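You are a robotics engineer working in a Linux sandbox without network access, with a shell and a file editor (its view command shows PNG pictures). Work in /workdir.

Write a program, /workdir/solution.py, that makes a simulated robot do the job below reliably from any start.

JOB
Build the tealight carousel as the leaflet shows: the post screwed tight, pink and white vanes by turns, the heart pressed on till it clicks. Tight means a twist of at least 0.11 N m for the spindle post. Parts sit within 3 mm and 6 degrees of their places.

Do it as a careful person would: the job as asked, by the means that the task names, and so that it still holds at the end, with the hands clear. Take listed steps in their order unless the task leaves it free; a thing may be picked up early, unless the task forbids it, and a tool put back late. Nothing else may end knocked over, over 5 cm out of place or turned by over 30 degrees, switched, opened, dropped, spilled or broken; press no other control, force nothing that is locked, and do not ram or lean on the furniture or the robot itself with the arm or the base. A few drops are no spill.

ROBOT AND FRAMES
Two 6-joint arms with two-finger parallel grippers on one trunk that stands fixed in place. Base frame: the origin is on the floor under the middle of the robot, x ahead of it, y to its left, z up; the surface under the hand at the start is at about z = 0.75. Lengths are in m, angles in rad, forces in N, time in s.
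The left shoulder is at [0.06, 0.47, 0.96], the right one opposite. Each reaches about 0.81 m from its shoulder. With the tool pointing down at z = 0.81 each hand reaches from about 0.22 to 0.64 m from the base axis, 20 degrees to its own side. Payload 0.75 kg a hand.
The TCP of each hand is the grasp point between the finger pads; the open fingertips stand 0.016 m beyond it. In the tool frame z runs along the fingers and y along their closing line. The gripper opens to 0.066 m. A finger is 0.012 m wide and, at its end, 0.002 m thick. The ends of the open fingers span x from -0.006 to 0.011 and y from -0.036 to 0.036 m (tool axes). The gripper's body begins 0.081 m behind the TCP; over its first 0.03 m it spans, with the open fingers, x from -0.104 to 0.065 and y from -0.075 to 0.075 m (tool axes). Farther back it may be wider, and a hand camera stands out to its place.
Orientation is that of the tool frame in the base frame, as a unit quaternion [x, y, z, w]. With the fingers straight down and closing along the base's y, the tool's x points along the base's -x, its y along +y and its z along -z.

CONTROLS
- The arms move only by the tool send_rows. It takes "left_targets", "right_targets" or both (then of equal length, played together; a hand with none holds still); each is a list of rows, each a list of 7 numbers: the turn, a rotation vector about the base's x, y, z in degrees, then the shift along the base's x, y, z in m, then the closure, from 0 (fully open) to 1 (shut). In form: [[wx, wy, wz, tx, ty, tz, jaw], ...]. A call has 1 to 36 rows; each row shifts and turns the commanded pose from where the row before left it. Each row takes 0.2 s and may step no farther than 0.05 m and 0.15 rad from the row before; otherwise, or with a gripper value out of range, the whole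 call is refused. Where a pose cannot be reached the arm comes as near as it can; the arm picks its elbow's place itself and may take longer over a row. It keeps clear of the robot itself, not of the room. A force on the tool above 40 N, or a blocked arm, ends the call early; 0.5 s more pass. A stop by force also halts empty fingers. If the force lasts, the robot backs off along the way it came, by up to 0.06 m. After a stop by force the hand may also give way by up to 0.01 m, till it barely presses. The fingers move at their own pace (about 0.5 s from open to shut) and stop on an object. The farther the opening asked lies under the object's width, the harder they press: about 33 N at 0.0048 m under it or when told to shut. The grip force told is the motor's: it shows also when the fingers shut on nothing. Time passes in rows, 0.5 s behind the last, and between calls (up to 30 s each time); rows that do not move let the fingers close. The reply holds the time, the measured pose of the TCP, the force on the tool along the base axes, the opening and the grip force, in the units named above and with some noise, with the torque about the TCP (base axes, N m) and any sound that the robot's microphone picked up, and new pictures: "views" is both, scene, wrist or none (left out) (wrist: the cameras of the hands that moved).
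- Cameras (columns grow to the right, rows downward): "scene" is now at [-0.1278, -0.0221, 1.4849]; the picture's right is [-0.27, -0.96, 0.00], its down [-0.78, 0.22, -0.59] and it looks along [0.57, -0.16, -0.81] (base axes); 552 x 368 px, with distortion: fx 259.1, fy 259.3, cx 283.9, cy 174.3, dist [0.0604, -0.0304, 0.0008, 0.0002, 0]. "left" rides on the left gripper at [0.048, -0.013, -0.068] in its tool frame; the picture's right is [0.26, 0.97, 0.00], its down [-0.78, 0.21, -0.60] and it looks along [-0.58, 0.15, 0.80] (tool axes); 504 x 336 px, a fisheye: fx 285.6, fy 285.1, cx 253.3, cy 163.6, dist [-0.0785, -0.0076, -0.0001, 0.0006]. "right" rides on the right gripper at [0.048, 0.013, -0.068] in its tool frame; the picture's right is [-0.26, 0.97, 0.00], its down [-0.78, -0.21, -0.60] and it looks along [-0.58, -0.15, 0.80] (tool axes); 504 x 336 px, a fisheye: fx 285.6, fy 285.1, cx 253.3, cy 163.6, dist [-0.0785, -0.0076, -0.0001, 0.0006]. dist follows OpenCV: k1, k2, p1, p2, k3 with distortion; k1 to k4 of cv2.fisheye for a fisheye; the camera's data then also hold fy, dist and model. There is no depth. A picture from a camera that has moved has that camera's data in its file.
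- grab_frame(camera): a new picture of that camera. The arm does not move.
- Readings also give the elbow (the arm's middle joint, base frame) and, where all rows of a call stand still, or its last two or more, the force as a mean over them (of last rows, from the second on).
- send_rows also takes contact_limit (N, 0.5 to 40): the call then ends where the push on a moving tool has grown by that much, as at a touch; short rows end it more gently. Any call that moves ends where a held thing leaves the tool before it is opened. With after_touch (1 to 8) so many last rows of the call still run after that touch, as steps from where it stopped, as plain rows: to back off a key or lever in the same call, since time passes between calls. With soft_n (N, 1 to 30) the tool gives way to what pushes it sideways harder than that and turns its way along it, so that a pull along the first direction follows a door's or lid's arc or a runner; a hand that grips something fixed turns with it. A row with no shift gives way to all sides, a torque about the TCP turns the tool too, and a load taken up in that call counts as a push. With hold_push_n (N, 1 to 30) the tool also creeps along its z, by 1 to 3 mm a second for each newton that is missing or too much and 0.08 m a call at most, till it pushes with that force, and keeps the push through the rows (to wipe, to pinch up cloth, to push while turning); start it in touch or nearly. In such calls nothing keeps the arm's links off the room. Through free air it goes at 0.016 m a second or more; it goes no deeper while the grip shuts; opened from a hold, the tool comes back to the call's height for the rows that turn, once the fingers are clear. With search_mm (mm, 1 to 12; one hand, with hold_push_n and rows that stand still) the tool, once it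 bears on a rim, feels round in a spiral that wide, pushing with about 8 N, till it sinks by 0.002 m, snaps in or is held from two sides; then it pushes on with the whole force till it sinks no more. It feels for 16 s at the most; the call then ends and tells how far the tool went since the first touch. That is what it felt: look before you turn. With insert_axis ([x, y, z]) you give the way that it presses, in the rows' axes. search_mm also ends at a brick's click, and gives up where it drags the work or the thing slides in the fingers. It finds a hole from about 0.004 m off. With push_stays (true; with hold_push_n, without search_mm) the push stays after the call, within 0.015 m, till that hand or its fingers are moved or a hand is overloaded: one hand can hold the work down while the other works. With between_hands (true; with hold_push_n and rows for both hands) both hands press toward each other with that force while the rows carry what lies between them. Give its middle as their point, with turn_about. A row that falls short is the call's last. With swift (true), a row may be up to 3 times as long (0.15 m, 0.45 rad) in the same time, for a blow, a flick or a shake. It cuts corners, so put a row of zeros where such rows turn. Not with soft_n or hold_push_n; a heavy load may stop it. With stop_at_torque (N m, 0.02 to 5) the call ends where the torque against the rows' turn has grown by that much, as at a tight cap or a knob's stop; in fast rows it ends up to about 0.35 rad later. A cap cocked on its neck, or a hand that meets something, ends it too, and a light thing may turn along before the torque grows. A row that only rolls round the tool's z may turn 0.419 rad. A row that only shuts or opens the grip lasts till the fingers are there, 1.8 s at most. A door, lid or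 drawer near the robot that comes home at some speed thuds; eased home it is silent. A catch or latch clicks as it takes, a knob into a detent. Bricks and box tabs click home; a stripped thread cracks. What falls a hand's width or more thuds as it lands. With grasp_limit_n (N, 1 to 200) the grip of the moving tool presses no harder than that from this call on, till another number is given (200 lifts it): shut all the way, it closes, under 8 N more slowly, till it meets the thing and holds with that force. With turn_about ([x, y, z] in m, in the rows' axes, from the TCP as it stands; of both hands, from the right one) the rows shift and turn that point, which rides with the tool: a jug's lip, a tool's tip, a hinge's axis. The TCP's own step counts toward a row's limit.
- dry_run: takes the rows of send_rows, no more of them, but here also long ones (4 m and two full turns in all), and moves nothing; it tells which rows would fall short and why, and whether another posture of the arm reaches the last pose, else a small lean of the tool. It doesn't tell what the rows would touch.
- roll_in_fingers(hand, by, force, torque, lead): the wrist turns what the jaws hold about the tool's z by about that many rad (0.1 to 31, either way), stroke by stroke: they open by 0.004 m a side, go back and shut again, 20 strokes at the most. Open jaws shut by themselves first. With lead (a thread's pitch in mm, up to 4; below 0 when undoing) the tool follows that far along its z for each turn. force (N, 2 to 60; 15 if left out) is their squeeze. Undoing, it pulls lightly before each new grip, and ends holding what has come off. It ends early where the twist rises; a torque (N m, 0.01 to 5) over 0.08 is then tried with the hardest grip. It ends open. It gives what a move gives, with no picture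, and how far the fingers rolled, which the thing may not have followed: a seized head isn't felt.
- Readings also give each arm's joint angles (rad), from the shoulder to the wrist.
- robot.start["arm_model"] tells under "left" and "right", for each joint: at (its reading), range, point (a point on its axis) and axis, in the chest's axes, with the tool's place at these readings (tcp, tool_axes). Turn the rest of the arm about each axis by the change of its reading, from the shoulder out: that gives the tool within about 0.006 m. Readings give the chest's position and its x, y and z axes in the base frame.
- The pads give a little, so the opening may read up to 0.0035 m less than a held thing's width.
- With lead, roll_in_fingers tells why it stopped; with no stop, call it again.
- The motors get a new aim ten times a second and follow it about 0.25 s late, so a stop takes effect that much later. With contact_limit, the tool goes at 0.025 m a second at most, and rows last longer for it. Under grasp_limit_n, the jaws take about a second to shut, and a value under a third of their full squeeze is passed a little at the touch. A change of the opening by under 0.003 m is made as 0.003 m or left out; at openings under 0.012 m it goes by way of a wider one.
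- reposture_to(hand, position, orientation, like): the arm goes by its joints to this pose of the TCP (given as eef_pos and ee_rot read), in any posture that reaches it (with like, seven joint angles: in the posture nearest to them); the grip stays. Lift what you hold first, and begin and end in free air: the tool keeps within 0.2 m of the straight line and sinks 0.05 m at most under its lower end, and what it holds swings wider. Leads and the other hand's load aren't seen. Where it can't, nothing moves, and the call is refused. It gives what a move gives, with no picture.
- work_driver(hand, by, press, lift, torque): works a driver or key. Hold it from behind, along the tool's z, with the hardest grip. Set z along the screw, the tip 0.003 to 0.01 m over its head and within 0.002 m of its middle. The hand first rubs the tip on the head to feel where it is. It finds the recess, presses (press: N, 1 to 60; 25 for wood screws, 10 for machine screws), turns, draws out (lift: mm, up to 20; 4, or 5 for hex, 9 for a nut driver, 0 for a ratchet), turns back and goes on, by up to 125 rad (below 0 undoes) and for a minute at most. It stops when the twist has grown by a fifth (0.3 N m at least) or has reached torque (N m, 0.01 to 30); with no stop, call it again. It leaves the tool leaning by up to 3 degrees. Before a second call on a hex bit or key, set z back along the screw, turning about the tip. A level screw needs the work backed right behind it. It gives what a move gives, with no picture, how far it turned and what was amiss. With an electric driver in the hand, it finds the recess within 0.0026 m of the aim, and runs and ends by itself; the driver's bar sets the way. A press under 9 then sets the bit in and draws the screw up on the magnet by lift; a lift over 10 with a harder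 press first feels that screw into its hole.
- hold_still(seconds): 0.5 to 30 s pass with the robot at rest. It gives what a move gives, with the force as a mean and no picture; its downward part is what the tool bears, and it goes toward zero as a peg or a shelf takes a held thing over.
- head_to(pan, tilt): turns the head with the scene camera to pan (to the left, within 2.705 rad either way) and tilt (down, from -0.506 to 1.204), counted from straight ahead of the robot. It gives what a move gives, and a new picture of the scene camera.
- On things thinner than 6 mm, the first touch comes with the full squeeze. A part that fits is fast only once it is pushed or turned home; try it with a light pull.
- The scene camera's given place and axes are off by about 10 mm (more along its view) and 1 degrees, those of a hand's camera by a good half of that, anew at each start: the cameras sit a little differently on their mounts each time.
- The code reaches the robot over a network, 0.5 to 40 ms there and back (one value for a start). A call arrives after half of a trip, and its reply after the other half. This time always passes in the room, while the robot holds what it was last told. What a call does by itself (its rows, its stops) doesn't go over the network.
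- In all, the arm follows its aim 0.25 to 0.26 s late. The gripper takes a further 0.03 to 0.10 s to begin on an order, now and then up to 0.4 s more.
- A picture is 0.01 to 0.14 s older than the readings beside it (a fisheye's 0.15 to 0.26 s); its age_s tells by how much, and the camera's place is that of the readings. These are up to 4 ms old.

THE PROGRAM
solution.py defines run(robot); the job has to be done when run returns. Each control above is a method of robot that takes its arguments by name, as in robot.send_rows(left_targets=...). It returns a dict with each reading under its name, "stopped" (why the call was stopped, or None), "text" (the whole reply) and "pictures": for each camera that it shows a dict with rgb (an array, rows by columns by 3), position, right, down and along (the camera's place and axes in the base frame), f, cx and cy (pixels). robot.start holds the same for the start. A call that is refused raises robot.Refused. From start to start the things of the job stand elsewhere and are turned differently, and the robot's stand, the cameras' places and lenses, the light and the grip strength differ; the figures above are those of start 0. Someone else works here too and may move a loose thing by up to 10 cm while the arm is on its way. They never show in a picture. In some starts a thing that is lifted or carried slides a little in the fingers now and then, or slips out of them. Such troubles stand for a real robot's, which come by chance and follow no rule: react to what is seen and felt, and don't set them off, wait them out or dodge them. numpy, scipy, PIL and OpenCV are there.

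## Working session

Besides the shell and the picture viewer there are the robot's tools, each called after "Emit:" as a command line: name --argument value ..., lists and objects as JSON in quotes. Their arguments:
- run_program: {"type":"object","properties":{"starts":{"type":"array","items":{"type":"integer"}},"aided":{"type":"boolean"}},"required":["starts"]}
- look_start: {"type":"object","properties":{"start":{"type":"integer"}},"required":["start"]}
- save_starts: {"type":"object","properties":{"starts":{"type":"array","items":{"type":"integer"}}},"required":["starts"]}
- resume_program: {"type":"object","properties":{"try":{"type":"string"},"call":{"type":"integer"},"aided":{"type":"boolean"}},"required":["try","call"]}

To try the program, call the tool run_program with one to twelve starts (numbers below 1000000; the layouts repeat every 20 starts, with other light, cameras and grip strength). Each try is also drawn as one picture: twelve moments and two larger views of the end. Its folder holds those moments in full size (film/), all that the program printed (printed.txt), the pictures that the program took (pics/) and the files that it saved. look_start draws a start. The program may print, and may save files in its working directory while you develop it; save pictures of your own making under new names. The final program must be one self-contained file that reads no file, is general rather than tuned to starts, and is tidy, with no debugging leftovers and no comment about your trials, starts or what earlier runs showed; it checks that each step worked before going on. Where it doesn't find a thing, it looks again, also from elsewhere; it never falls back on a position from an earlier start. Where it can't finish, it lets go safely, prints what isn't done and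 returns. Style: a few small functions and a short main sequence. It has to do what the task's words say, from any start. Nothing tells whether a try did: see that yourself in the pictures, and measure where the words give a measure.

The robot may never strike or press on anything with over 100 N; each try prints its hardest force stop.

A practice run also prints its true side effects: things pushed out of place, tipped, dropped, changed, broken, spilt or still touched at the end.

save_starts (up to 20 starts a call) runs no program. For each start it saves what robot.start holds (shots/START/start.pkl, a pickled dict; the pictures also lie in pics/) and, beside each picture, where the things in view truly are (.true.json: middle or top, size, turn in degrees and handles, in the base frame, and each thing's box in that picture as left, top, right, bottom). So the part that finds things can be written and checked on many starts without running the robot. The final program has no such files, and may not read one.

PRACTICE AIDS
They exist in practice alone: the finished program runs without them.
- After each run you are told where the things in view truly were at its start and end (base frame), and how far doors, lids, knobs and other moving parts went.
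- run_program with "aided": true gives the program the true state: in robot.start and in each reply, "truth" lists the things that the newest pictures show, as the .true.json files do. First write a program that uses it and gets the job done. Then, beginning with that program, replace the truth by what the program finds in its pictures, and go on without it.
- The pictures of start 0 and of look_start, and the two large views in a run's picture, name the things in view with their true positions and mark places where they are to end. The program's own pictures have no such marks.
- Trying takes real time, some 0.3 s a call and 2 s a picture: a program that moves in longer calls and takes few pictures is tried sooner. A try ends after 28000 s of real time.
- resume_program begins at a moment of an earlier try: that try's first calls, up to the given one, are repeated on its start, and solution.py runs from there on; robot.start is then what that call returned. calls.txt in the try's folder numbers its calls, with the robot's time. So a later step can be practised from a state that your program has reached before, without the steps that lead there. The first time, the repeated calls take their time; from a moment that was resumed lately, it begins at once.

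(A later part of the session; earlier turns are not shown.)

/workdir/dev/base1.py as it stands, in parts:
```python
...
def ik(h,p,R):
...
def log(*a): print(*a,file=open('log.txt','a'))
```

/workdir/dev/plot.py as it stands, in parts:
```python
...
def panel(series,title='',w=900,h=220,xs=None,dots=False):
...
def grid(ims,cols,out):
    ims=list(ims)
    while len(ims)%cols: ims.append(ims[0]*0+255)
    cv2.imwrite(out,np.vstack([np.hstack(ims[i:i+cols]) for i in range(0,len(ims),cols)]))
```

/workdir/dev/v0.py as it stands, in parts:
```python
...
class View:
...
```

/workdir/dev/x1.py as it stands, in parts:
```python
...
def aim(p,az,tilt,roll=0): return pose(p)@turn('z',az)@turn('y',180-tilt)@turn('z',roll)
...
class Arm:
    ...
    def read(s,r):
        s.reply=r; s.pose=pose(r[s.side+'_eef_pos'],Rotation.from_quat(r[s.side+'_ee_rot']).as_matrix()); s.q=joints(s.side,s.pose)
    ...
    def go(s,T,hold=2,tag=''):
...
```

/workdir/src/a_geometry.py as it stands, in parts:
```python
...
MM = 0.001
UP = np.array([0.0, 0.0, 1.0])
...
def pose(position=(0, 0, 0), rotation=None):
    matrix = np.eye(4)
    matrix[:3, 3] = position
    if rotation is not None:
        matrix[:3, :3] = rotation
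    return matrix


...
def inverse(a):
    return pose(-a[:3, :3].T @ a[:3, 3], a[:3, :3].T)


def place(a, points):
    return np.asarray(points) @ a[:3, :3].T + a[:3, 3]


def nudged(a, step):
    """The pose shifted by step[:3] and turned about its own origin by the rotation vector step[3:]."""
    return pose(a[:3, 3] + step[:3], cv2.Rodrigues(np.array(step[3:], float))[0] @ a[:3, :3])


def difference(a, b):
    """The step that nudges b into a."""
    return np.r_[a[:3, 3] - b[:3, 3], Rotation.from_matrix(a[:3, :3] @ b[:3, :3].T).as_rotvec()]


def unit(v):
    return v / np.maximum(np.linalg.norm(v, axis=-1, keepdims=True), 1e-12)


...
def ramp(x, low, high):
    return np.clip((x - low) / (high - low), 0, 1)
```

View /workdir/v/a.png

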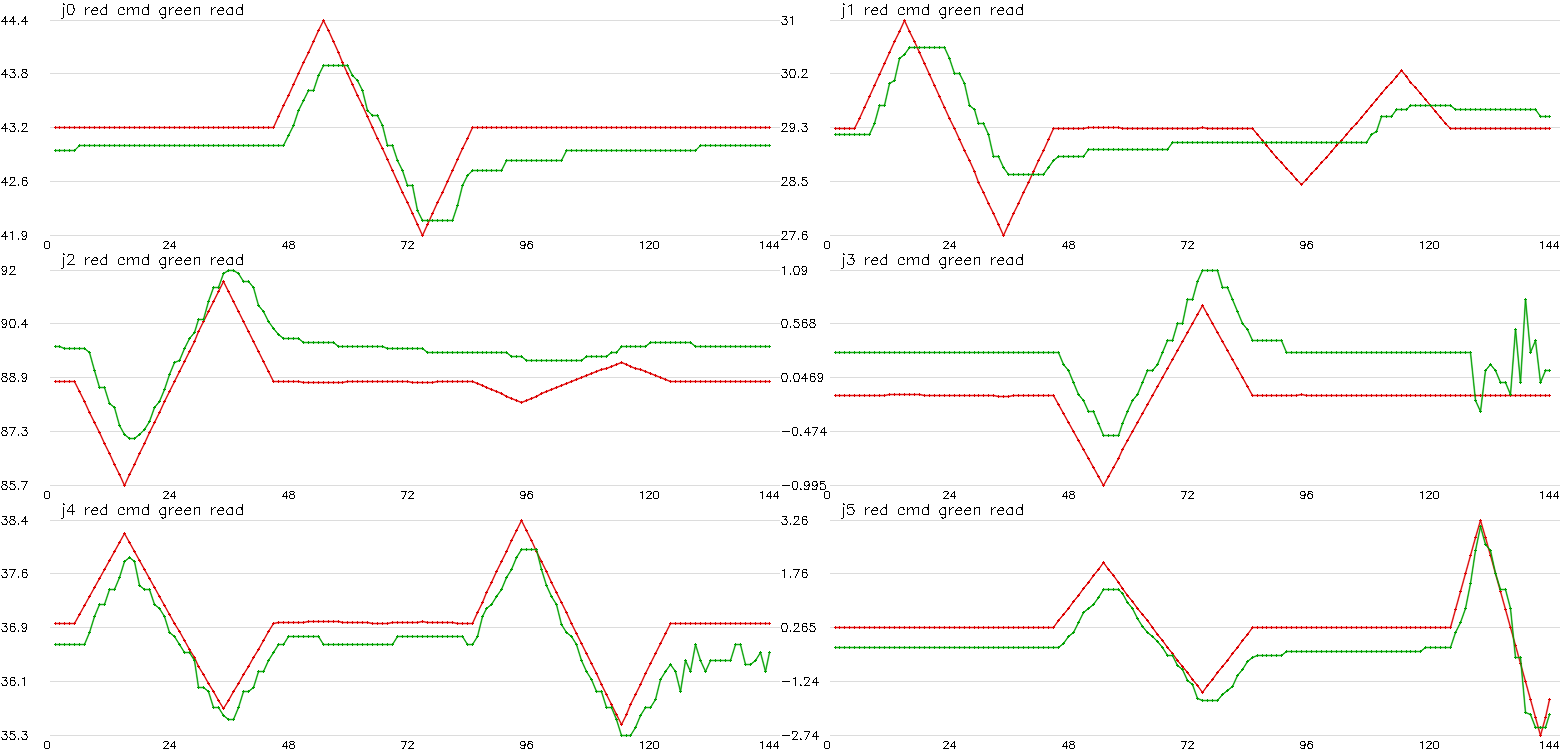

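```bash
cd /workdir; rm -f v/*.png; ls runs/007_start0; head -c 900 runs/007_start0/calls.txt; python - <<'E'
import pickle,numpy as np
exec(open('dev/base1.py').read());exec(open('dev/plot.py').read())
L=pickle.load(open('runs/005_start0/log.pkl','rb'))
S=[l for l in L if l['h']=='right'][125:]
c=np.degrees([ik('right',l['p'],l['R']) for l in S]); q=np.degrees([np.delete(l['r']['right_joint angles'],2) for l in S])
c2=np.degrees([ik('right',l['p'],Rot.from_quat(Rot.from_matrix(l['R']).as_quat().round(2)).as_matrix()) for l in S])
grid([panel([c[:,j],q[:,j],c2[:,j]],f'j{j} red cmd green read blue rounded',w=780,h=250) for j in range(6)],2,'v/a.png')
E
```

```text
calls.txt
film
film.png
log.pkl
log.txt
pics
printed.txt
solution.py
1 3.2 s send_rows
2 4.5 s send_rows
3 5.9 s send_rows
4 7.2 s send_rows
5 8.6 s send_rows
6 9.9 s send_rows
7 11.2 s send_rows
8 12.6 s send_rows
9 13.9 s send_rows
10 15.3 s send_rows
11 16.6 s send_rows
12 17.9 s send_rows
13 19.3 s send_rows
14 20.6 s send_rows
15 22.0 s send_rows
16 23.3 s send_rows
17 24.6 s send_rows
18 26.0 s send_rows
19 27.3 s send_rows
20 28.7 s send_rows
21 30.0 s send_rows
22 31.4 s send_rows
23 32.8 s send_rows
24 34.2 s send_rows
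25 35.5 s send_rows
26 36.8 s send_rows
27 47.4 s hold_still
28 48.9 s send_rows
29 50.3 s send_rows
30 51.7 s send_rows
31 53.0 s send_rows
32 54.4 s send_rows
33 55.7 s send_rows
34 57.2 s send_rows
35 58.5 s send_rows
36 59.9 s send_rows
37 61.2 s send_rows
38 62.5 s send_rows
39 63.9 s send_rows
40 65.3 s send_rows
41 66.7 s send_rows
42 68.0 s send_rows
43 69.4 s send_rows
44 70.7 s send_rows
45 72.1 s send_rows
46 73.4 s send
```

View /workdir/v/a.png

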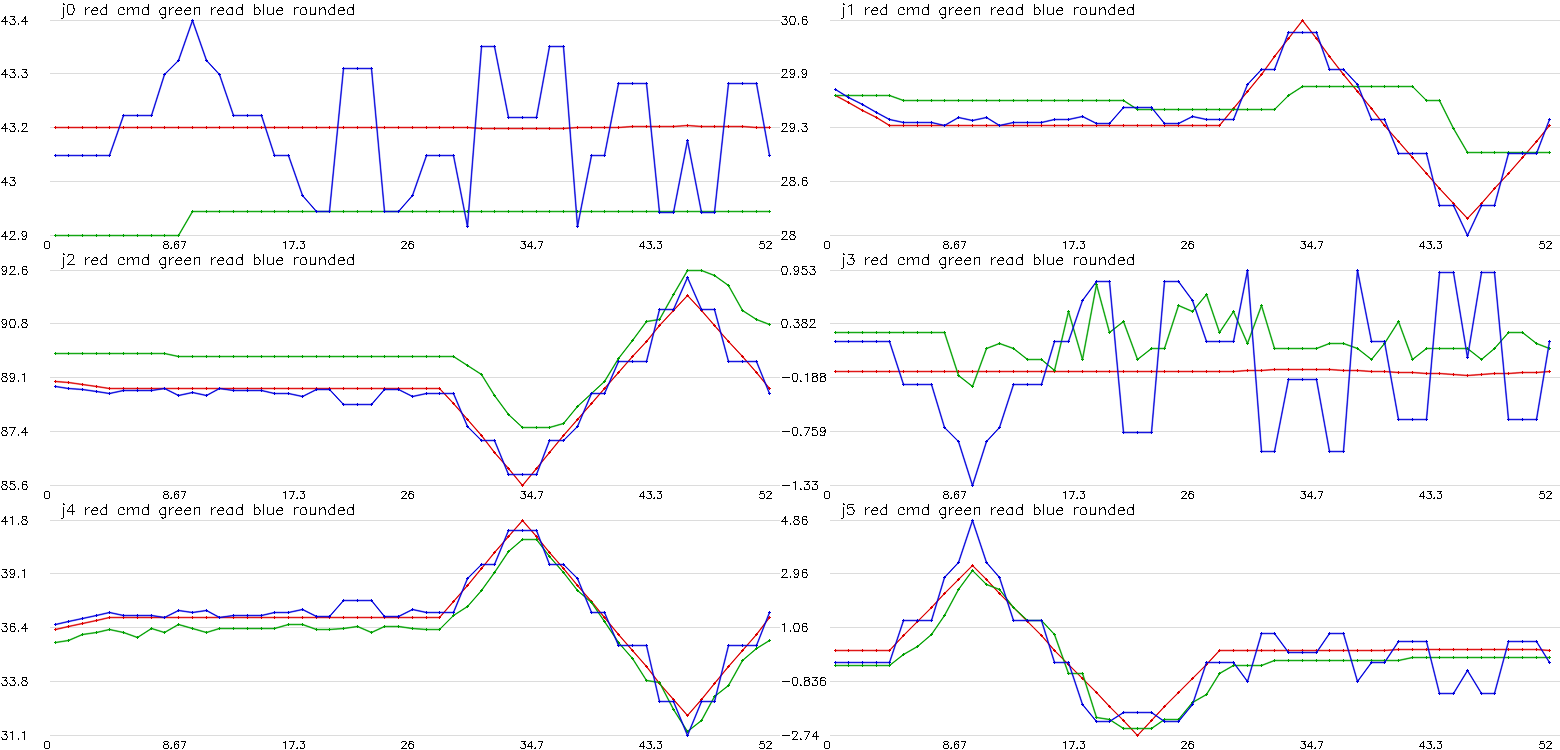

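```bash
cd /workdir; python - <<'E'
s=open('dev/x1.py').read().split('def run(robot)')[0]
s+='''
def run(robot):
    R=Arm(robot,'right'); T=aim([.47,-.10,.93],42,25); R.go(T); out=[]
    t=np.array([-np.sin(np.radians(42)),np.cos(np.radians(42)),0]); sg=1; t0=time.time()
    for tag,w,rows,step in [('none',0,1,2),('1e-4',1e-4,1,2),('.01',.01,1,2),('.05',.05,1,2),('.15',.15,1,2),('.4',.4,1,2),('none small',0,1,0.3),('none 4rows',0,4,0.5),('.05 4rows',.05,4,0.5)]:
        sg=-sg; d=sg*t*MM
        R.read(robot.send_rows(right_targets=[[0,0,0,*(d*12),0],[0]*7]))
        for k in range(14):
            R.read(robot.send_rows(right_targets=[[0,0,sg*w,*(d*step),0]]*rows)); out.append((tag,R.pose,R.reply['right_joint angles'],R.reply['time']))
    log(time.time()-t0)
    pickle.dump(out,open('log.pkl','wb'))
'''
open('solution.py','w').write(s)
E
```

```text
(no output)
```

Emit:
run_program --starts '[0]' --aided true

```text
start 0: the program ran to its end; ended at 122 s after 136 calls; force stops 0; side effects: none; picture: runs/008_start0/film.png
truly, at the start (base frame, m): pink tealight middle [0.386, 0.081, 0.77], turned -117.0 degrees; pink tealight middle [0.346, -0.031, 0.77], turned -105.0 degrees; pink tealight middle [0.318, -0.108, 0.77], turned -34.0 degrees; pink tealight middle [0.305, -0.192, 0.77], turned 0.0 degrees; rotor hub middle [0.543, -0.379, 0.768], turned -10.0 degrees; pink vane middle [0.459, -0.179, 0.77], turned -10.0 degrees; white vane middle [0.552, 0.16, 0.77], turned 55.0 degrees; pink vane middle [0.456, 0.167, 0.78], turned 0.0 degrees; white vane middle [0.515, -0.29, 0.77], turned 7.0 degrees; pink vane middle [0.449, -0.438, 0.766], turned -162.0 degrees; white vane middle [0.501, 0.248, 0.77], turned 149.0 degrees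; spindle post middle [0.58, 0.085, 0.828], turned -90.0 degrees; heart finial middle [0.378, -0.389, 0.767], turned -99.0 degrees; carousel kit board middle [0.47, -0.065, 0.764], turned -90.0 degrees; carousel plinth middle [0.49, -0.065, 0.775], turned -90.0 degrees
truly, at the end (base frame, m): pink tealight middle [0.386, 0.081, 0.77], turned -117.0 degrees; pink tealight middle [0.346, -0.031, 0.77], turned -105.0 degrees; pink tealight middle [0.318, -0.108, 0.77], turned -34.0 degrees; pink tealight middle [0.305, -0.192, 0.77], turned 0.0 degrees; rotor hub middle [0.543, -0.379, 0.768], turned -10.0 degrees; pink vane middle [0.459, -0.179, 0.77], turned -10.0 degrees; white vane middle [0.552, 0.16, 0.77], turned 55.0 degrees; pink vane middle [0.456, 0.167, 0.78], turned 0.0 degrees; white vane middle [0.515, -0.29, 0.77], turned 7.0 degrees; pink vane middle [0.449, -0.438, 0.766], turned -162.0 degrees; white vane middle [0.501, 0.248, 0.77], turned 149.0 degrees; spindle post middle [0.58, 0.085, 0.828], turned -90.0 degrees; heart finial middle [0.378, -0.389, 0.767], turned -99.0 degrees; carousel plinth middle [0.49, -0.065, 0.775], turned -90.0 degrees; carousel kit board middle [0.47, -0.065, 0.764], turned -90.0 degrees; carousel leaflet middle [0.789, -0.062, 0.883], turned -93.0 degrees
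```

```bash
cd /workdir; tail -1 runs/008_start0/log.txt; python - <<'E'
exec(open('src/a_geometry.py').read())
import pickle,itertools
np.set_printoptions(precision=2, suppress=True, linewidth=200)
L=pickle.load(open('runs/008_start0/log.pkl','rb'))
for k,g in itertools.groupby(L,lambda l:l[0]):
    g=list(g)[2:]; D=np.array([difference(l[1],g[0][1]) for l in g])*[1e3,1e3,1e3,57.3,57.3,57.3]; Q=np.degrees([np.delete(l[2],2) for l in g]); x=np.arange(len(g))
    res=lambda A:(A-np.polynomial.polynomial.polyval(x,np.polynomial.polynomial.polyfit(x,A,2)).T).std(0)*1.15
    print(f'{k:12}',res(D),res(Q))
E
```

```text
116.58779573440552
none         [0.26 0.4  0.15 0.03 0.04 0.07] [0.08 0.03 0.   0.04 0.05 0.07]
1e-4         [0.34 0.45 0.12 0.02 0.05 0.03] [0.07 0.03 0.03 0.04 0.   0.07]
.01          [0.28 0.44 0.14 0.02 0.04 0.04] [0.08 0.   0.03 0.05 0.04 0.06]
.05          [0.35 0.29 0.08 0.04 0.05 0.09] [0.06 0.   0.   0.07 0.06 0.15]
.15          [0.31 0.44 0.19 0.09 0.14 0.1 ] [0.07 0.01 0.03 0.12 0.11 0.09]
.4           [0.61 0.34 0.27 0.07 0.1  0.14] [0.09 0.   0.03 0.08 0.11 0.18]
none small   [0.16 0.25 0.05 0.03 0.05 0.04] [0.04 0.   0.   0.04 0.04 0.04]
none 4rows   [0.53 0.67 0.11 0.04 0.03 0.06] [0.08 0.03 0.03 0.03 0.07 0.06]
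.05 4rows    [0.34 0.53 0.21 0.16 0.1  0.1 ] [0.06 0.03 0.03 0.18 0.12 0.12]
```

```bash
cd /workdir; python - <<'E'
exec(open('src/a_geometry.py').read())
import pickle,itertools
np.set_printoptions(precision=2, suppress=True, linewidth=200)
L=pickle.load(open('runs/008_start0/log.pkl','rb'))
t=np.array([-np.sin(np.radians(42)),np.cos(np.radians(42)),0])
for k,g in itertools.groupby(L,lambda l:l[0]):
    g=list(g); D=np.array([l[1][:3,3]@t for l in g])*1e3
    print(f'{k:12}',np.abs(np.diff(D)), (np.diff([l[2][0] for l in g])/.001534).round().astype(int))
E
```

```text
none         [2.84 1.14 2.77 2.33 0.77 2.49 1.64 2.72 1.9  2.05 1.43 1.49 1.78] [-5 -1 -4 -3 -1 -3 -2 -5 -3 -3 -3 -1 -4]
1e-4         [2.12 0.94 3.2  2.27 0.99 1.92 1.69 3.34 1.82 2.27 1.91 1.7  1.83] [3 1 5 3 1 2 4 3 3 3 3 2 3]
.01          [3.32 1.2  2.06 1.77 2.41 1.28 2.33 1.93 3.01 1.14 2.53 2.15 0.64] [-6 -1 -3 -3 -3 -2 -3 -3 -5 -2 -4 -3  0]
.05          [2.33 2.56 2.62 2.35 0.79 1.84 1.99 2.2  1.49 2.33 2.33 1.01 2.62] [3 4 3 3 1 2 3 3 3 3 3 1 3]
.15          [1.65 2.13 2.18 1.34 2.28 1.94 2.07 2.21 2.01 1.59 2.28 0.71 2.18] [-3 -2 -3 -1 -3 -3 -2 -5 -3 -1 -3 -1 -2]
.4           [2.74 1.57 0.88 2.71 2.36 1.78 2.06 1.22 1.69 2.36 1.35 2.42 2.64] [5 1 0 3 3 1 2 1 0 3 1 3 3]
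none small   [0.07 0.   0.   0.13 0.14 0.42 0.28 0.07 0.73 0.07 0.64 0.29 0.14] [ 0  0  0  0  0 -1  0  0 -1  0 -1  0  0]
none 4rows   [2.41 1.7  2.19 1.48 2.63 1.2  2.91 2.14 1.75 2.29 0.65 0.01 0.07] [3 3 3 2 4 2 3 3 3 3 1 0 1]
.05 4rows    [2.23 1.11 2.46 2.78 1.43 2.11 1.64 2.36 2.77 1.   1.78 3.   2.15] [-3 -1 -3 -3 -3 -2 -1 -3 -3 -1 -2 -3 -3]
```

```bash
cd /workdir
python - <<'E'
exec(open('dev/v0.py').read())
for h in ('left','right'):
  M=[]
  for n in range(20):
    r=pickle.load(open(f'shots/{n}/start.pkl','rb')); T=pose(r[h+'_eef_pos'],Rotation.from_quat(r[h+'_ee_rot']).as_matrix()); M.append(inverse(T)@View(r['pictures'][h]).pose)
  d=np.array([difference(m,M[0]) for m in M]); print(h,d.std(0)*1000, nudged(M[0],d.mean(0)))
  print([ (r['chest position'],r['chest axes'])][0])
for n in range(20):
    r=pickle.load(open(f'shots/{n}/start.pkl','rb')); p=r['pictures']['scene']; print(n,r['left_eef_pos'],r['right_eef_pos'],r['head pan, tilt'],p['position'],p['f'],r['pictures']['left']['f'],r['chest position'])
E
```

```text
left [0.3744 0.4491 0.1323 1.0934 1.24   1.1886] [[ 0.2561 -0.7756 -0.577   0.0475]
 [ 0.9667  0.2058  0.1524 -0.0127]
 [ 0.0006 -0.5968  0.8024 -0.0678]
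 [ 0.      0.      0.      1.    ]]
([-0.0002, 0.0, 0.9601], [[1.0, 0.0004, 0.0], [-0.0004, 1.0, 0.0], [0.0, 0.0, 1.0]])
right [0.3213 0.2584 0.1629 1.0937 1.3937 0.9486] [[-0.2567 -0.7754 -0.577   0.0476]
 [ 0.9665 -0.206  -0.1532  0.0126]
 [-0.     -0.5969  0.8023 -0.067 ]
 [ 0.      0.      0.      1.    ]]
([-0.0002, 0.0, 0.9601], [[1.0, 0.0004, 0.0], [-0.0004, 1.0, 0.0], [0.0, 0.0, 1.0]])
0 [0.3525, 0.0022, 0.9679] [0.4489, -0.3986, 1.0448] [-0.272, 0.939] [-0.1278 -0.0221  1.4849] 259.1 285.6 [0.0, -0.0001, 0.9601]
1 [0.2774, 0.0833, 1.0556] [0.3516, -0.2249, 1.0037] [0.075, 0.948] [-0.1256  0.0061  1.4842] 233.1 285.6 [0.0, -0.0002, 0.96]
2 [0.2689, 0.1079, 1.066] [0.3071, -0.1761, 1.0803] [0.178, 0.84] [-0.1197  0.0158  1.4935] 247.4 285.6 [0.0, -0.0001, 0.96]
3 [0.3491, 0.051, 1.0264] [0.334, -0.2523, 1.0909] [0.042, 1.012] [-0.1303  0.0033  1.4791] 229.7 285.6 [0.0002, -0.0001, 0.96]
4 [0.3004, 0.1876, 1.0927] [0.3209, -0.1483, 1.0625] [0.066, 0.775] [-0.1146  0.0061  1.4993] 229.2 285.6 [-0.0, -0.0, 0.9599]
5 [0.3343, 0.1133, 1.0022] [0.3299, -0.126, 1.0533] [-0.202, 0.731] [-0.1139 -0.0192  1.5035] 240.5 285.6 [-0.0001, -0.0, 0.9599]
6 [0.3566, 0.2183, 1.028] [0.275, -0.088, 1.071] [0.086, 0.906] [-0.1229  0.0072  1.4877] 279.4 285.6 [0.0001, -0.0001, 0.9601]
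7 [0.2842, 0.0508, 1.0445] [0.434, -0.3079, 1.005] [-0.002, 0.862] [-0.1196 -0.0002  1.4915] 278.0 285.6 [-0.0001, -0.0001, 0.9599]
8 [0.3462, 0.0635, 0.9688] [0.4048, -0.3498, 1.0184] [-0.244, 0.782] [-0.1176 -0.0223  1.4987] 264.8 285.6 [-0.0, -0.0001, 0.9599]
9 [0.3135, 0.1653, 1.0684] [0.2706, -0.1035, 1.0828] [0.307, 0.99] [-0.1322  0.0237  1.4808] 284.8 285.6 [0.0002, 0.0, 0.96]
10 [0.3438, 0.0794, 1.0309] [0.3497, -0.2296, 1.0571] [0.108, 0.745] [-0.1133  0.01    1.5021] 266.1 285.6 [-0.0, -0.0, 0.96]
11 [0.3444, 0.0744, 0.9696] [0.3425, -0.3048, 1.0435] [-0.037, 1.037] [-0.1321 -0.0027  1.4773] 251.3 285.6 [0.0001, -0.0002, 0.96]
12 [0.3518, -0.0121, 0.9677] [0.407, -0.4162, 1.0504] [-0.103, 0.747] [-0.1134 -0.0096  1.5019] 240.9 285.6 [-0.0, 0.0002, 0.9601]
13 [0.3491, 0.0495, 1.0062] [0.3901, -0.2877, 1.0702] [0.197, 0.888] [-0.123   0.0168  1.4893] 226.7 285.6 [-0.0, 0.0001, 0.9598]
14 [0.3409, 0.0922, 1.0184] [0.3567, -0.2178, 1.0603] [-0.065, 0.764] [-0.114  -0.0059  1.5003] 275.5 285.6 [0.0002, 0.0, 0.9599]
15 [0.2727, 0.0983, 1.0577] [0.3301, -0.1252, 1.0006] [0.192, 0.688] [-0.1117  0.0186  1.5077] 228.3 285.6 [0.0001, 0.0, 0.9601]
16 [0.3115, 0.1668, 1.0686] [0.3367, -0.105, 1.0261] [-0.07, 0.923] [-0.1228 -0.0059  1.4849] 257.2 285.6 [0.0001, -0.0, 0.9601]
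17 [0.373, 0.1885, 0.9989] [0.3427, -0.0818, 1.007] [0.091, 1.005] [-0.1299  0.007   1.4797] 254.2 285.6 [0.0001, 0.0001, 0.96]
18 [0.3381, 0.1029, 1.0326] [0.3031, -0.1818, 1.0715] [0.079, 0.946] [-0.1254  0.0064  1.4845] 265.3 285.6 [0.0002, -0.0, 0.9598]
19 [0.3154, 0.161, 1.0868] [0.3714, -0.1898, 1.0148] [0.279, 0.867] [-0.1234  0.024   1.491 ] 250.9 285.6 [-0.0002, 0.0, 0.9601]
```

```bash
cd /workdir; cat > src/b_shapes.py <<'E'


# ---------------------------------------------------------------- shapes (outlines in mm, results in m)

def circle(radius, sides=32, phase=0.0):
    a = np.radians(phase) + np.arange(sides) * 2 * np.pi / sides
    return radius * np.c_[np.cos(a), np.sin(a)]


def box(x0, x1, y0, y1):
    return np.array([[x0, y0], [x1, y0], [x1, y1], [x0, y1]], float)


class Piece:
    """A convex body between two outlines, with points along its edges.

    A "solid" hides what is behind it, a "wall" does not, a "bore" is a wall seen from within
    and a "mark" is the rim of a hole in a top face. Edges without a colour are not looked for.
    """

    def __init__(self, outline, low, high, colour=None, at=np.eye(4), kind="solid", spacing=1.5, top=None):
        order = -1 if kind in ("bore", "mark") else 1
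        lower, upper = (np.c_[ring, np.full(len(ring), z)][::order] for ring, z in ((outline, low), (outline if top is None else top, high)))
        sides = unit(np.cross(np.roll(upper, -1, 0) - lower, upper - np.roll(lower, -1, 0)))
        rows = []
        for i, side in enumerate(sides):
            edges = [(upper[i], upper[i + 1 - len(sides)], UP, side)]
            if kind != "mark":
                edges += [(lower[i], lower[i + 1 - len(sides)], -UP, side), (lower[i], upper[i], sides[i - 1], side)]
            for start, end, first, second in edges:
                count = max(1, round(np.linalg.norm(end - start) / spacing))
                rows += [(start + (end - start) * (k + 0.5) / count, unit(end - start), first, second) for k in range(count)]
        rows = np.array(rows)
        self.points = place(at, rows[:, 0] * MM)
        self.tangent, self.first, self.second = (rows[:, k] @ at[:3, :3].T for k in (1, 2, 3))
        self.corners = place(at, np.r_[lower, upper] * MM)
        self.normals = np.r_[sides, [UP, -UP]] @ at[:3, :3].T
        self.extent = (self.normals @ self.corners.T).max(1)
        self.middle = self.corners.mean(0)
        self.radius = np.linalg.norm(self.corners - self.middle, axis=1).max()
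        self.colour, self.kind = colour, kind

    def crossed(self, points, eye, margin):
        """Which of the lines from the points to the eye pass through the body."""
        sight = unit(points - eye)
        near = np.flatnonzero(np.linalg.norm(np.cross(self.middle - eye, sight), axis=1) < self.radius + 2 * abs(margin))
        depth = self.extent + margin - points[near] @ self.normals.T
        rate = (eye - points[near]) @ self.normals.T
        t = depth / np.where(np.abs(rate) < 1e-9, 1e-9, rate)
        hit = np.zeros(len(points), bool)
        hit[near] = np.where(rate < 0, t, 0).max(1) < np.where(rate < 0, 1, t).min(1)
        return hit

    def distance(self, points):
        return (points @ self.normals.T - self.extent).max(1)


class Shape:
    def __init__(self, *pieces):
        self.pieces = pieces
        self.solids = [piece for piece in pieces if piece.kind == "solid"]
        for name in ("points", "tangent", "first", "second", "corners"):
            setattr(self, name, np.concatenate([getattr(piece, name) for piece in pieces]))
        self.colour = np.concatenate([[piece.colour or ""] * len(piece.points) for piece in pieces])
        self.marks = np.concatenate([[piece.kind == "mark"] * len(piece.points) for piece in pieces])
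        self.middle = (self.corners.min(0) + self.corners.max(0)) / 2
        self.radius = np.linalg.norm(self.corners - self.middle, axis=1).max()

    def outline(self, eye):
        """The edge points that stand out against something of another colour."""
        first, second = (np.einsum("ij,ij->i", normal, eye - self.points) > 0 for normal in (self.first, self.second))
        seen = np.flatnonzero(np.where(self.marks, first, first != second) & (self.colour != ""))
        for solid in self.solids:
            alike = (self.colour[seen] == solid.colour) & ~self.marks[seen]
            seen = seen[~solid.crossed(self.points[seen] + (self.points[seen] - eye) * alike[:, None], eye, -0.05 * MM)]
        return seen

    def hides(self, points, eye, margin):
        return np.any([solid.crossed(points, eye, margin) for solid in self.solids], 0)
E
cat > src/c_vision.py <<'E'


# ---------------------------------------------------------------- pictures

def colour_maps(rgb):
    """How much each pixel looks like each material."""
    r, g, b = cv2.split(cv2.GaussianBlur(rgb, (0, 0), 0.7))
    total = r + g + b + 30
    red, yellow, light = (r - g) / total, (g - b) / total, (r + g + b) / 3
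    neutral = 1 - ramp(np.hypot(red, yellow), 0.04, 0.08)
    return dict(
        pink=ramp(red, 0.04, 0.12) * ramp(-yellow, -0.01, 0.02),
        gold=ramp(yellow, 0.06, 0.14),
        beige=ramp(yellow, 0.02, 0.06) * ramp(red, -0.04, 0.0),
        brown=ramp(red, 0.02, 0.08) * ramp(yellow, -0.01, 0.02) * ramp(-light, -200, -160),
        white=neutral * ramp(light, 60, 110),
        grey=ramp(red, -0.09, -0.05),
        teal=ramp(-red, 0.04, 0.09),
        dark=neutral * ramp(-light, -130, -90),
        any=np.ones_like(r))


def sample(image, pixels):
    pixels = pixels.astype(np.float32)
    return cv2.remap(image, pixels[..., 0], pixels[..., 1], cv2.INTER_LINEAR, borderMode=cv2.BORDER_REPLICATE)


class View:
    """A picture, the pose of its camera and the things (shape, pose) that may stand in the way."""

    def __init__(self, picture, at, screens=()):
        self.rgb = picture["rgb"].astype(np.float32)
        self.maps = colour_maps(self.rgb)
        self.focal = np.array([picture["f"], picture["fy"]])
        self.centre = np.array([picture["cx"], picture["cy"]])
        self.lens, self.fisheye = picture["dist"], picture["model"] == "fisheye"
        self.pose, self.screens = at, list(screens)

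    def pixels(self, local):
        """Where points given in the camera's frame appear."""
        off = np.maximum(np.hypot(local[..., 0], local[..., 1]), 1e-9)
        theta = np.minimum(np.arctan2(off, local[..., 2]), 1.5 if self.fisheye else 1.0)
        r, terms = (theta, self.lens[:4]) if self.fisheye else (np.tan(theta), self.lens[:2])
        return self.centre + self.focal * local[..., :2] * (r * np.polyval(np.r_[terms[::-1], 1], r * r) / off)[..., None]

    def project(self, points):
        return self.pixels(place(inverse(self.pose), points))

    def inside(self, pixels):
        framed = np.all((pixels > 3) & (pixels < np.array(self.rgb.shape[1::-1]) - 4), -1)
        return framed & (np.linalg.norm((pixels - self.centre) / self.focal, axis=-1) < 0.97)

    def shows(self, points, screens=()):
        seen = self.inside(self.project(points))
        for shape, at in [*self.screens, *screens]:
            back = inverse(at)
            seen[seen] = ~shape.hides(place(back, points[seen]), place(back, self.pose[:3, 3]), 0.7 * MM)
        return seen


def find_edges(view, shape, at, seen, reach):
    """Looks across the expected edges for the real ones: their pixels, normals and weights."""
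    local = inverse(view.pose) @ at
    points, marks = shape.points[seen], shape.marks[seen, None]
    pixels = view.pixels(place(local, points))
    along = view.pixels(place(local, points + 1e-4 * shape.tangent[seen])) - pixels
    outward = view.pixels(place(local, points + 1e-4 * (shape.first[seen] * ~marks + shape.second[seen]))) - pixels
    normal = unit(along[:, ::-1] * [1, -1])
    normal *= np.sign(np.einsum("ij,ij->i", normal, outward) + 1e-12)[:, None]
    offsets = np.arange(-reach - 3, reach + 4)
    lines = pixels[:, None] + offsets[:, None] * normal[:, None]
    rgb, member = sample(view.rgb, lines), np.zeros(lines.shape[:2], np.float32)
    for colour in set(shape.colour[seen]):
        rows = shape.colour[seen] == colour
        member[rows] = sample(view.maps[colour], lines[rows])

    def moved(values, by):
        return values[:, 3 + by:4 + by + 2 * reach]

    step = moved(rgb, -1) - moved(rgb, 1) + 0.5 * (moved(rgb, -2) - moved(rgb, 2))
    contrast = np.linalg.norm(step, axis=2)
    peak = (contrast >= np.roll(contrast, 1, 1)) & (contrast >= np.roll(contrast, -1, 1))
    within, without = np.maximum(moved(member, -2), moved(member, -3)), np.minimum(moved(member, 2), moved(member, 3))
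    score = within * np.where(marks, step.sum(2) > 0, 1 - 0.85 * without) * np.minimum(contrast, 150) * peak
    best = np.argmax(score * np.exp(-0.5 * (offsets[3:-3] / (0.8 * reach)) ** 2), 1)
    rows = np.arange(len(seen))
    window = rgb[rows[:, None], best[:, None] + np.arange(1, 6)]
    slope = np.maximum(np.einsum("ijk,ik->ij", window[:, :-1] - window[:, 1:], unit(step[rows, best])), 0) ** 1.5
    offset = best - reach + slope @ [-1.5, -0.5, 0.5, 1.5] / (slope.sum(1) + 1e-6)
    return pixels + offset[:, None] * normal, normal, ramp(score[rows, best], 12, 50)


Fit = namedtuple("Fit", "pose doubt support count")


def fit(views, shape, guess, doubt, reaches=(8, 5, 3, 2), screens=()):
    """Lays the shape's edges on those in the pictures. doubt is the covariance of the guess."""
    at, stiffness = guess, np.linalg.inv(doubt)
    for reach in reaches:
        found = []
        for view in views:
            seen = shape.outline((inverse(at) @ view.pose)[:3, 3])
            seen = seen[view.shows(place(at, shape.points[seen]), screens)]
            if len(seen) > 3:
                found.append((view, shape.points[seen], *find_edges(view, shape, at, seen, reach)))
        if not found:
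            return Fit(guess, doubt, 0.0, 0)

        def misses(trial):
            return np.concatenate([np.einsum("ij,ij->i", v.project(place(trial, p)) - pixels, n) for v, p, pixels, n, _ in found])

        weight = np.concatenate([f[4] for f in found])
        share = np.concatenate([np.full(len(f[4]), 1 / (0.5 + f[4].sum() / 150)) for f in found])
        miss = misses(at)
        slopes = np.array([misses(nudged(at, 1e-5 * axis)) - miss for axis in np.eye(6)]).T / 1e-5
        for scale in np.maximum(0.5, reach / np.array([2, 4, 8, 16])):
            trust = weight * share / (1 + (miss / scale) ** 2) / max(1, scale) ** 2
            information = slopes.T @ (slopes * trust[:, None]) + stiffness
            at = nudged(at, -np.linalg.solve(information, slopes.T @ (trust * miss) + stiffness @ difference(at, guess)))
            miss = misses(at)
    return Fit(at, np.linalg.inv(information), np.mean(weight * (np.abs(miss) < 1.2)), len(miss))


def spread(mm, degrees):
    """The covariance of a pose that is known to about so many mm and degrees."""
    return np.diag(np.r_[np.broadcast_to(mm, 3) * MM, np.radians(np.broadcast_to(degrees, 3))] ** 2)
E
sed -i '1i from collections import namedtuple\nfrom functools import lru_cache\n' src/a_geometry.py
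cat > dev/lib.py <<'E'
import glob,pickle,time,json,os
for _f in sorted(glob.glob('/workdir/src/*.py')): exec(compile(open(_f).read(),_f,'exec'))
exec(open('/workdir/dev/plot.py').read())
np.set_printoptions(precision=3, suppress=True, linewidth=200)
def draw(view, items, scale=3, crop=None, screens=(), centre=None, flip=True, gamma=1.0):
    im = cv2.resize((255*(view.rgb/255)**gamma).astype(np.uint8)[..., ::-1], None, fx=scale, fy=scale, interpolation=cv2.INTER_CUBIC)
    allp=[]
    for k,(shape, at) in enumerate(items):
        seen = shape.outline((inverse(at) @ view.pose)[:3, 3]); P=place(at, shape.points[seen]); allp.append(view.project(P))
        px = view.project(P[view.shows(P,screens)]) if len(P) else []
        for p in (np.array(px) + 0.5) * scale - 0.5:
            cv2.circle(im, tuple(int(x) for x in (p * 16).round()), 14, [(0,255,0),(0,0,255),(255,0,0),(0,255,255)][k%4 if len(items)<5 else 0], -1, cv2.LINE_AA, 4)
    if crop:
        c=(allp[0].min(0)+allp[0].max(0))/2*scale if centre is None else view.project(np.array(centre))*scale
        im=cv2.getRectSubPix(im,crop,(float(c[0]),float(c[1])))
    return np.ascontiguousarray(im[::-1,::-1]) if flip and view.fisheye else im
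def cam(p): return pose(p['position'],Rotation.from_matrix(np.c_[p['right'],p['down'],p['along']]).as_matrix())
def rd(r,h): return pose(r[h+'_eef_pos'],Rotation.from_quat(r[h+'_ee_rot']).as_matrix())
E
cat > dev/t11.py <<'E'
exec(open('/workdir/dev/lib.py').read())
from scipy.optimize import least_squares
X={'right':np.array([-6.7,-0.9,-1.4,1.,-10.4,-1.8])/1000,'left':np.array([8.6,2.1,-10.,-0.7,-18.9,-0.5])/1000}
A=pickle.load(open('runs/006_start0/log.pkl','rb')); D=pickle.load(open('d4/all.pkl','rb'))
S=[('left',e['r'],e['r']['pictures']['left']) for e in A if e['tag']=='finger'][:4]+[('right',D[i]['r'],D[i]['pic']) for i in (33,34,35,38)]
S+=[(D[i]['h'],D[i]['r'],D[i]['pic']) for i in (0,3,6,20,24,40,44,48)]
print([(h,r[h+'_finger_gap']) for h,r,p in S])
V=[View(p,np.eye(4)) for h,r,p in S]; M={h:nudged(inverse(rd(r,h))@cam(p),X[h]) for h,r,p in S}
def lines(P,g):
    xa,xb,zt,y0,tt,xc,yi,xd,yo=P; out=[]
    for s in (1,-1):
        f=lambda x,y,z:np.array([x,s*(y+g*500),z])*MM
        out+=[(f(xa,y0,zt),f(xc,yi,-40),np.linspace(.02,.9,40),[-1,-s,0]),(f(xb,tt,zt),f(xd,yo,-40),np.linspace(.03,.9,40),[1,s,0]),(f(xa,y0,zt),f(xb,y0,zt),np.linspace(.15,.85,8),[0,0,1])]
    return np.concatenate([a+(b-a)*t[:,None] for a,b,t,n in out]),np.concatenate([[unit(b-a)]*len(t) for a,b,t,n in out]),np.concatenate([[n]*len(t) for a,b,t,n in out]).astype(float)
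P=np.array([-1,9.3,15.5,0,2,-21,4.5,21,20.]); x=np.r_[P,np.zeros(12)]
def cams(x): return {'left':nudged(M['left'],x[9:15]*MM),'right':nudged(M['right'],x[15:]*MM)}
class F: pass
for reach in (20,12,8,5,3,2):
    C=cams(x); obs=[]
    for v,(h,r,p) in zip(V,S):
        v.pose=C[h]; f=F(); f.points,f.tangent,f.first=lines(x[:9],r[h+'_finger_gap']); f.second=f.first; f.marks=np.zeros(len(f.points),bool); f.colour=np.array(['dark']*len(f.points))
        seen=np.flatnonzero(v.inside(v.project(f.points))); obs.append((seen,*find_edges(v,f,np.eye(4),seen,reach)))
    def res(x):
        C=cams(x); out=[]
        for v,(h,r,p),(seen,px,n,w) in zip(V,S,obs):
            v.pose=C[h]; out.append(np.sqrt(w)*np.einsum('ij,ij->i',v.project(lines(x[:9],r[h+'_finger_gap'])[0][seen])-px,n))
        return np.concatenate(out+[x[9:]/np.array(([1.]*3+[3.]*3)*2)*.5])
    R=least_squares(res,x,loss='cauchy',f_scale=max(.5,reach/4)); x=R.x; print(reach,np.median(np.abs(R.fun)).round(2),x.round(2))
ims=[]
for k in (0,3,4,8):
    v=V[k]; h,r,p=S[k]; v.pose=cams(x)[h]; im=cv2.resize((255*(v.rgb/255)**.6).astype(np.uint8)[...,::-1],None,fx=1.5,fy=1.5)
    for q in (v.project(lines(x[:9],r[h+'_finger_gap'])[0])+.5)*1.5-.5: cv2.circle(im,tuple((q*16).astype(int)),14,(0,255,0),-1,16,4)
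    ims.append(im)
grid(ims,2,'v/a.png')
E
rm -f v/*.png; python dev/t11.py
```

```text
[('left', 0.0659), ('left', 0.053), ('left', 0.0402), ('left', 0.0261), ('right', 0.0659), ('right', 0.046), ('right', 0.0261), ('right', 0.0659), ('right', 0.0659), ('right', 0.0659), ('right', 0.0659), ('right', 0.0659), ('right', 0.0659), ('left', 0.0659), ('left', 0.0659), ('left', 0.0659)]
20 0.11 [ -1.59   8.34  15.31  -0.17   1.69 -21.35   5.3   19.66  24.88  -0.57  -0.5    0.99  -3.     2.24  -0.35   0.57  -0.01  -0.17  -2.27  -1.72  10.87]
12 0.11 [ -1.58   8.28  14.96  -0.17   1.86 -21.28   5.3   19.28  25.79  -0.53  -0.42   0.66  -2.65   1.54   0.41   0.53   0.03  -0.57  -1.73  -1.44  10.99]
8 0.11 [ -1.56   8.3   14.9   -0.17   1.8  -21.28   5.3   19.27  25.76  -0.53  -0.48   0.59  -3.1    1.52   0.04   0.53   0.03  -0.64  -1.63  -1.39  10.92]
5 0.11 [ -1.55   8.31  14.92  -0.17   1.78 -21.29   5.3   19.27  25.78  -0.53  -0.48   0.61  -3.11   1.53   0.02   0.53   0.04  -0.62  -1.53  -1.43  10.96]
3 0.11 [ -1.54   8.32  14.88  -0.17   1.76 -21.27   5.3   19.27  25.76  -0.54  -0.48   0.57  -3.15   1.55  -0.     0.54   0.04  -0.64  -1.45  -1.48  10.99]
2 0.11 [ -1.53   8.33  14.87  -0.17   1.75 -21.27   5.3   19.28  25.74  -0.54  -0.5    0.57  -3.22   1.6   -0.09   0.54   0.05  -0.63  -1.39  -1.45  11.02]
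```

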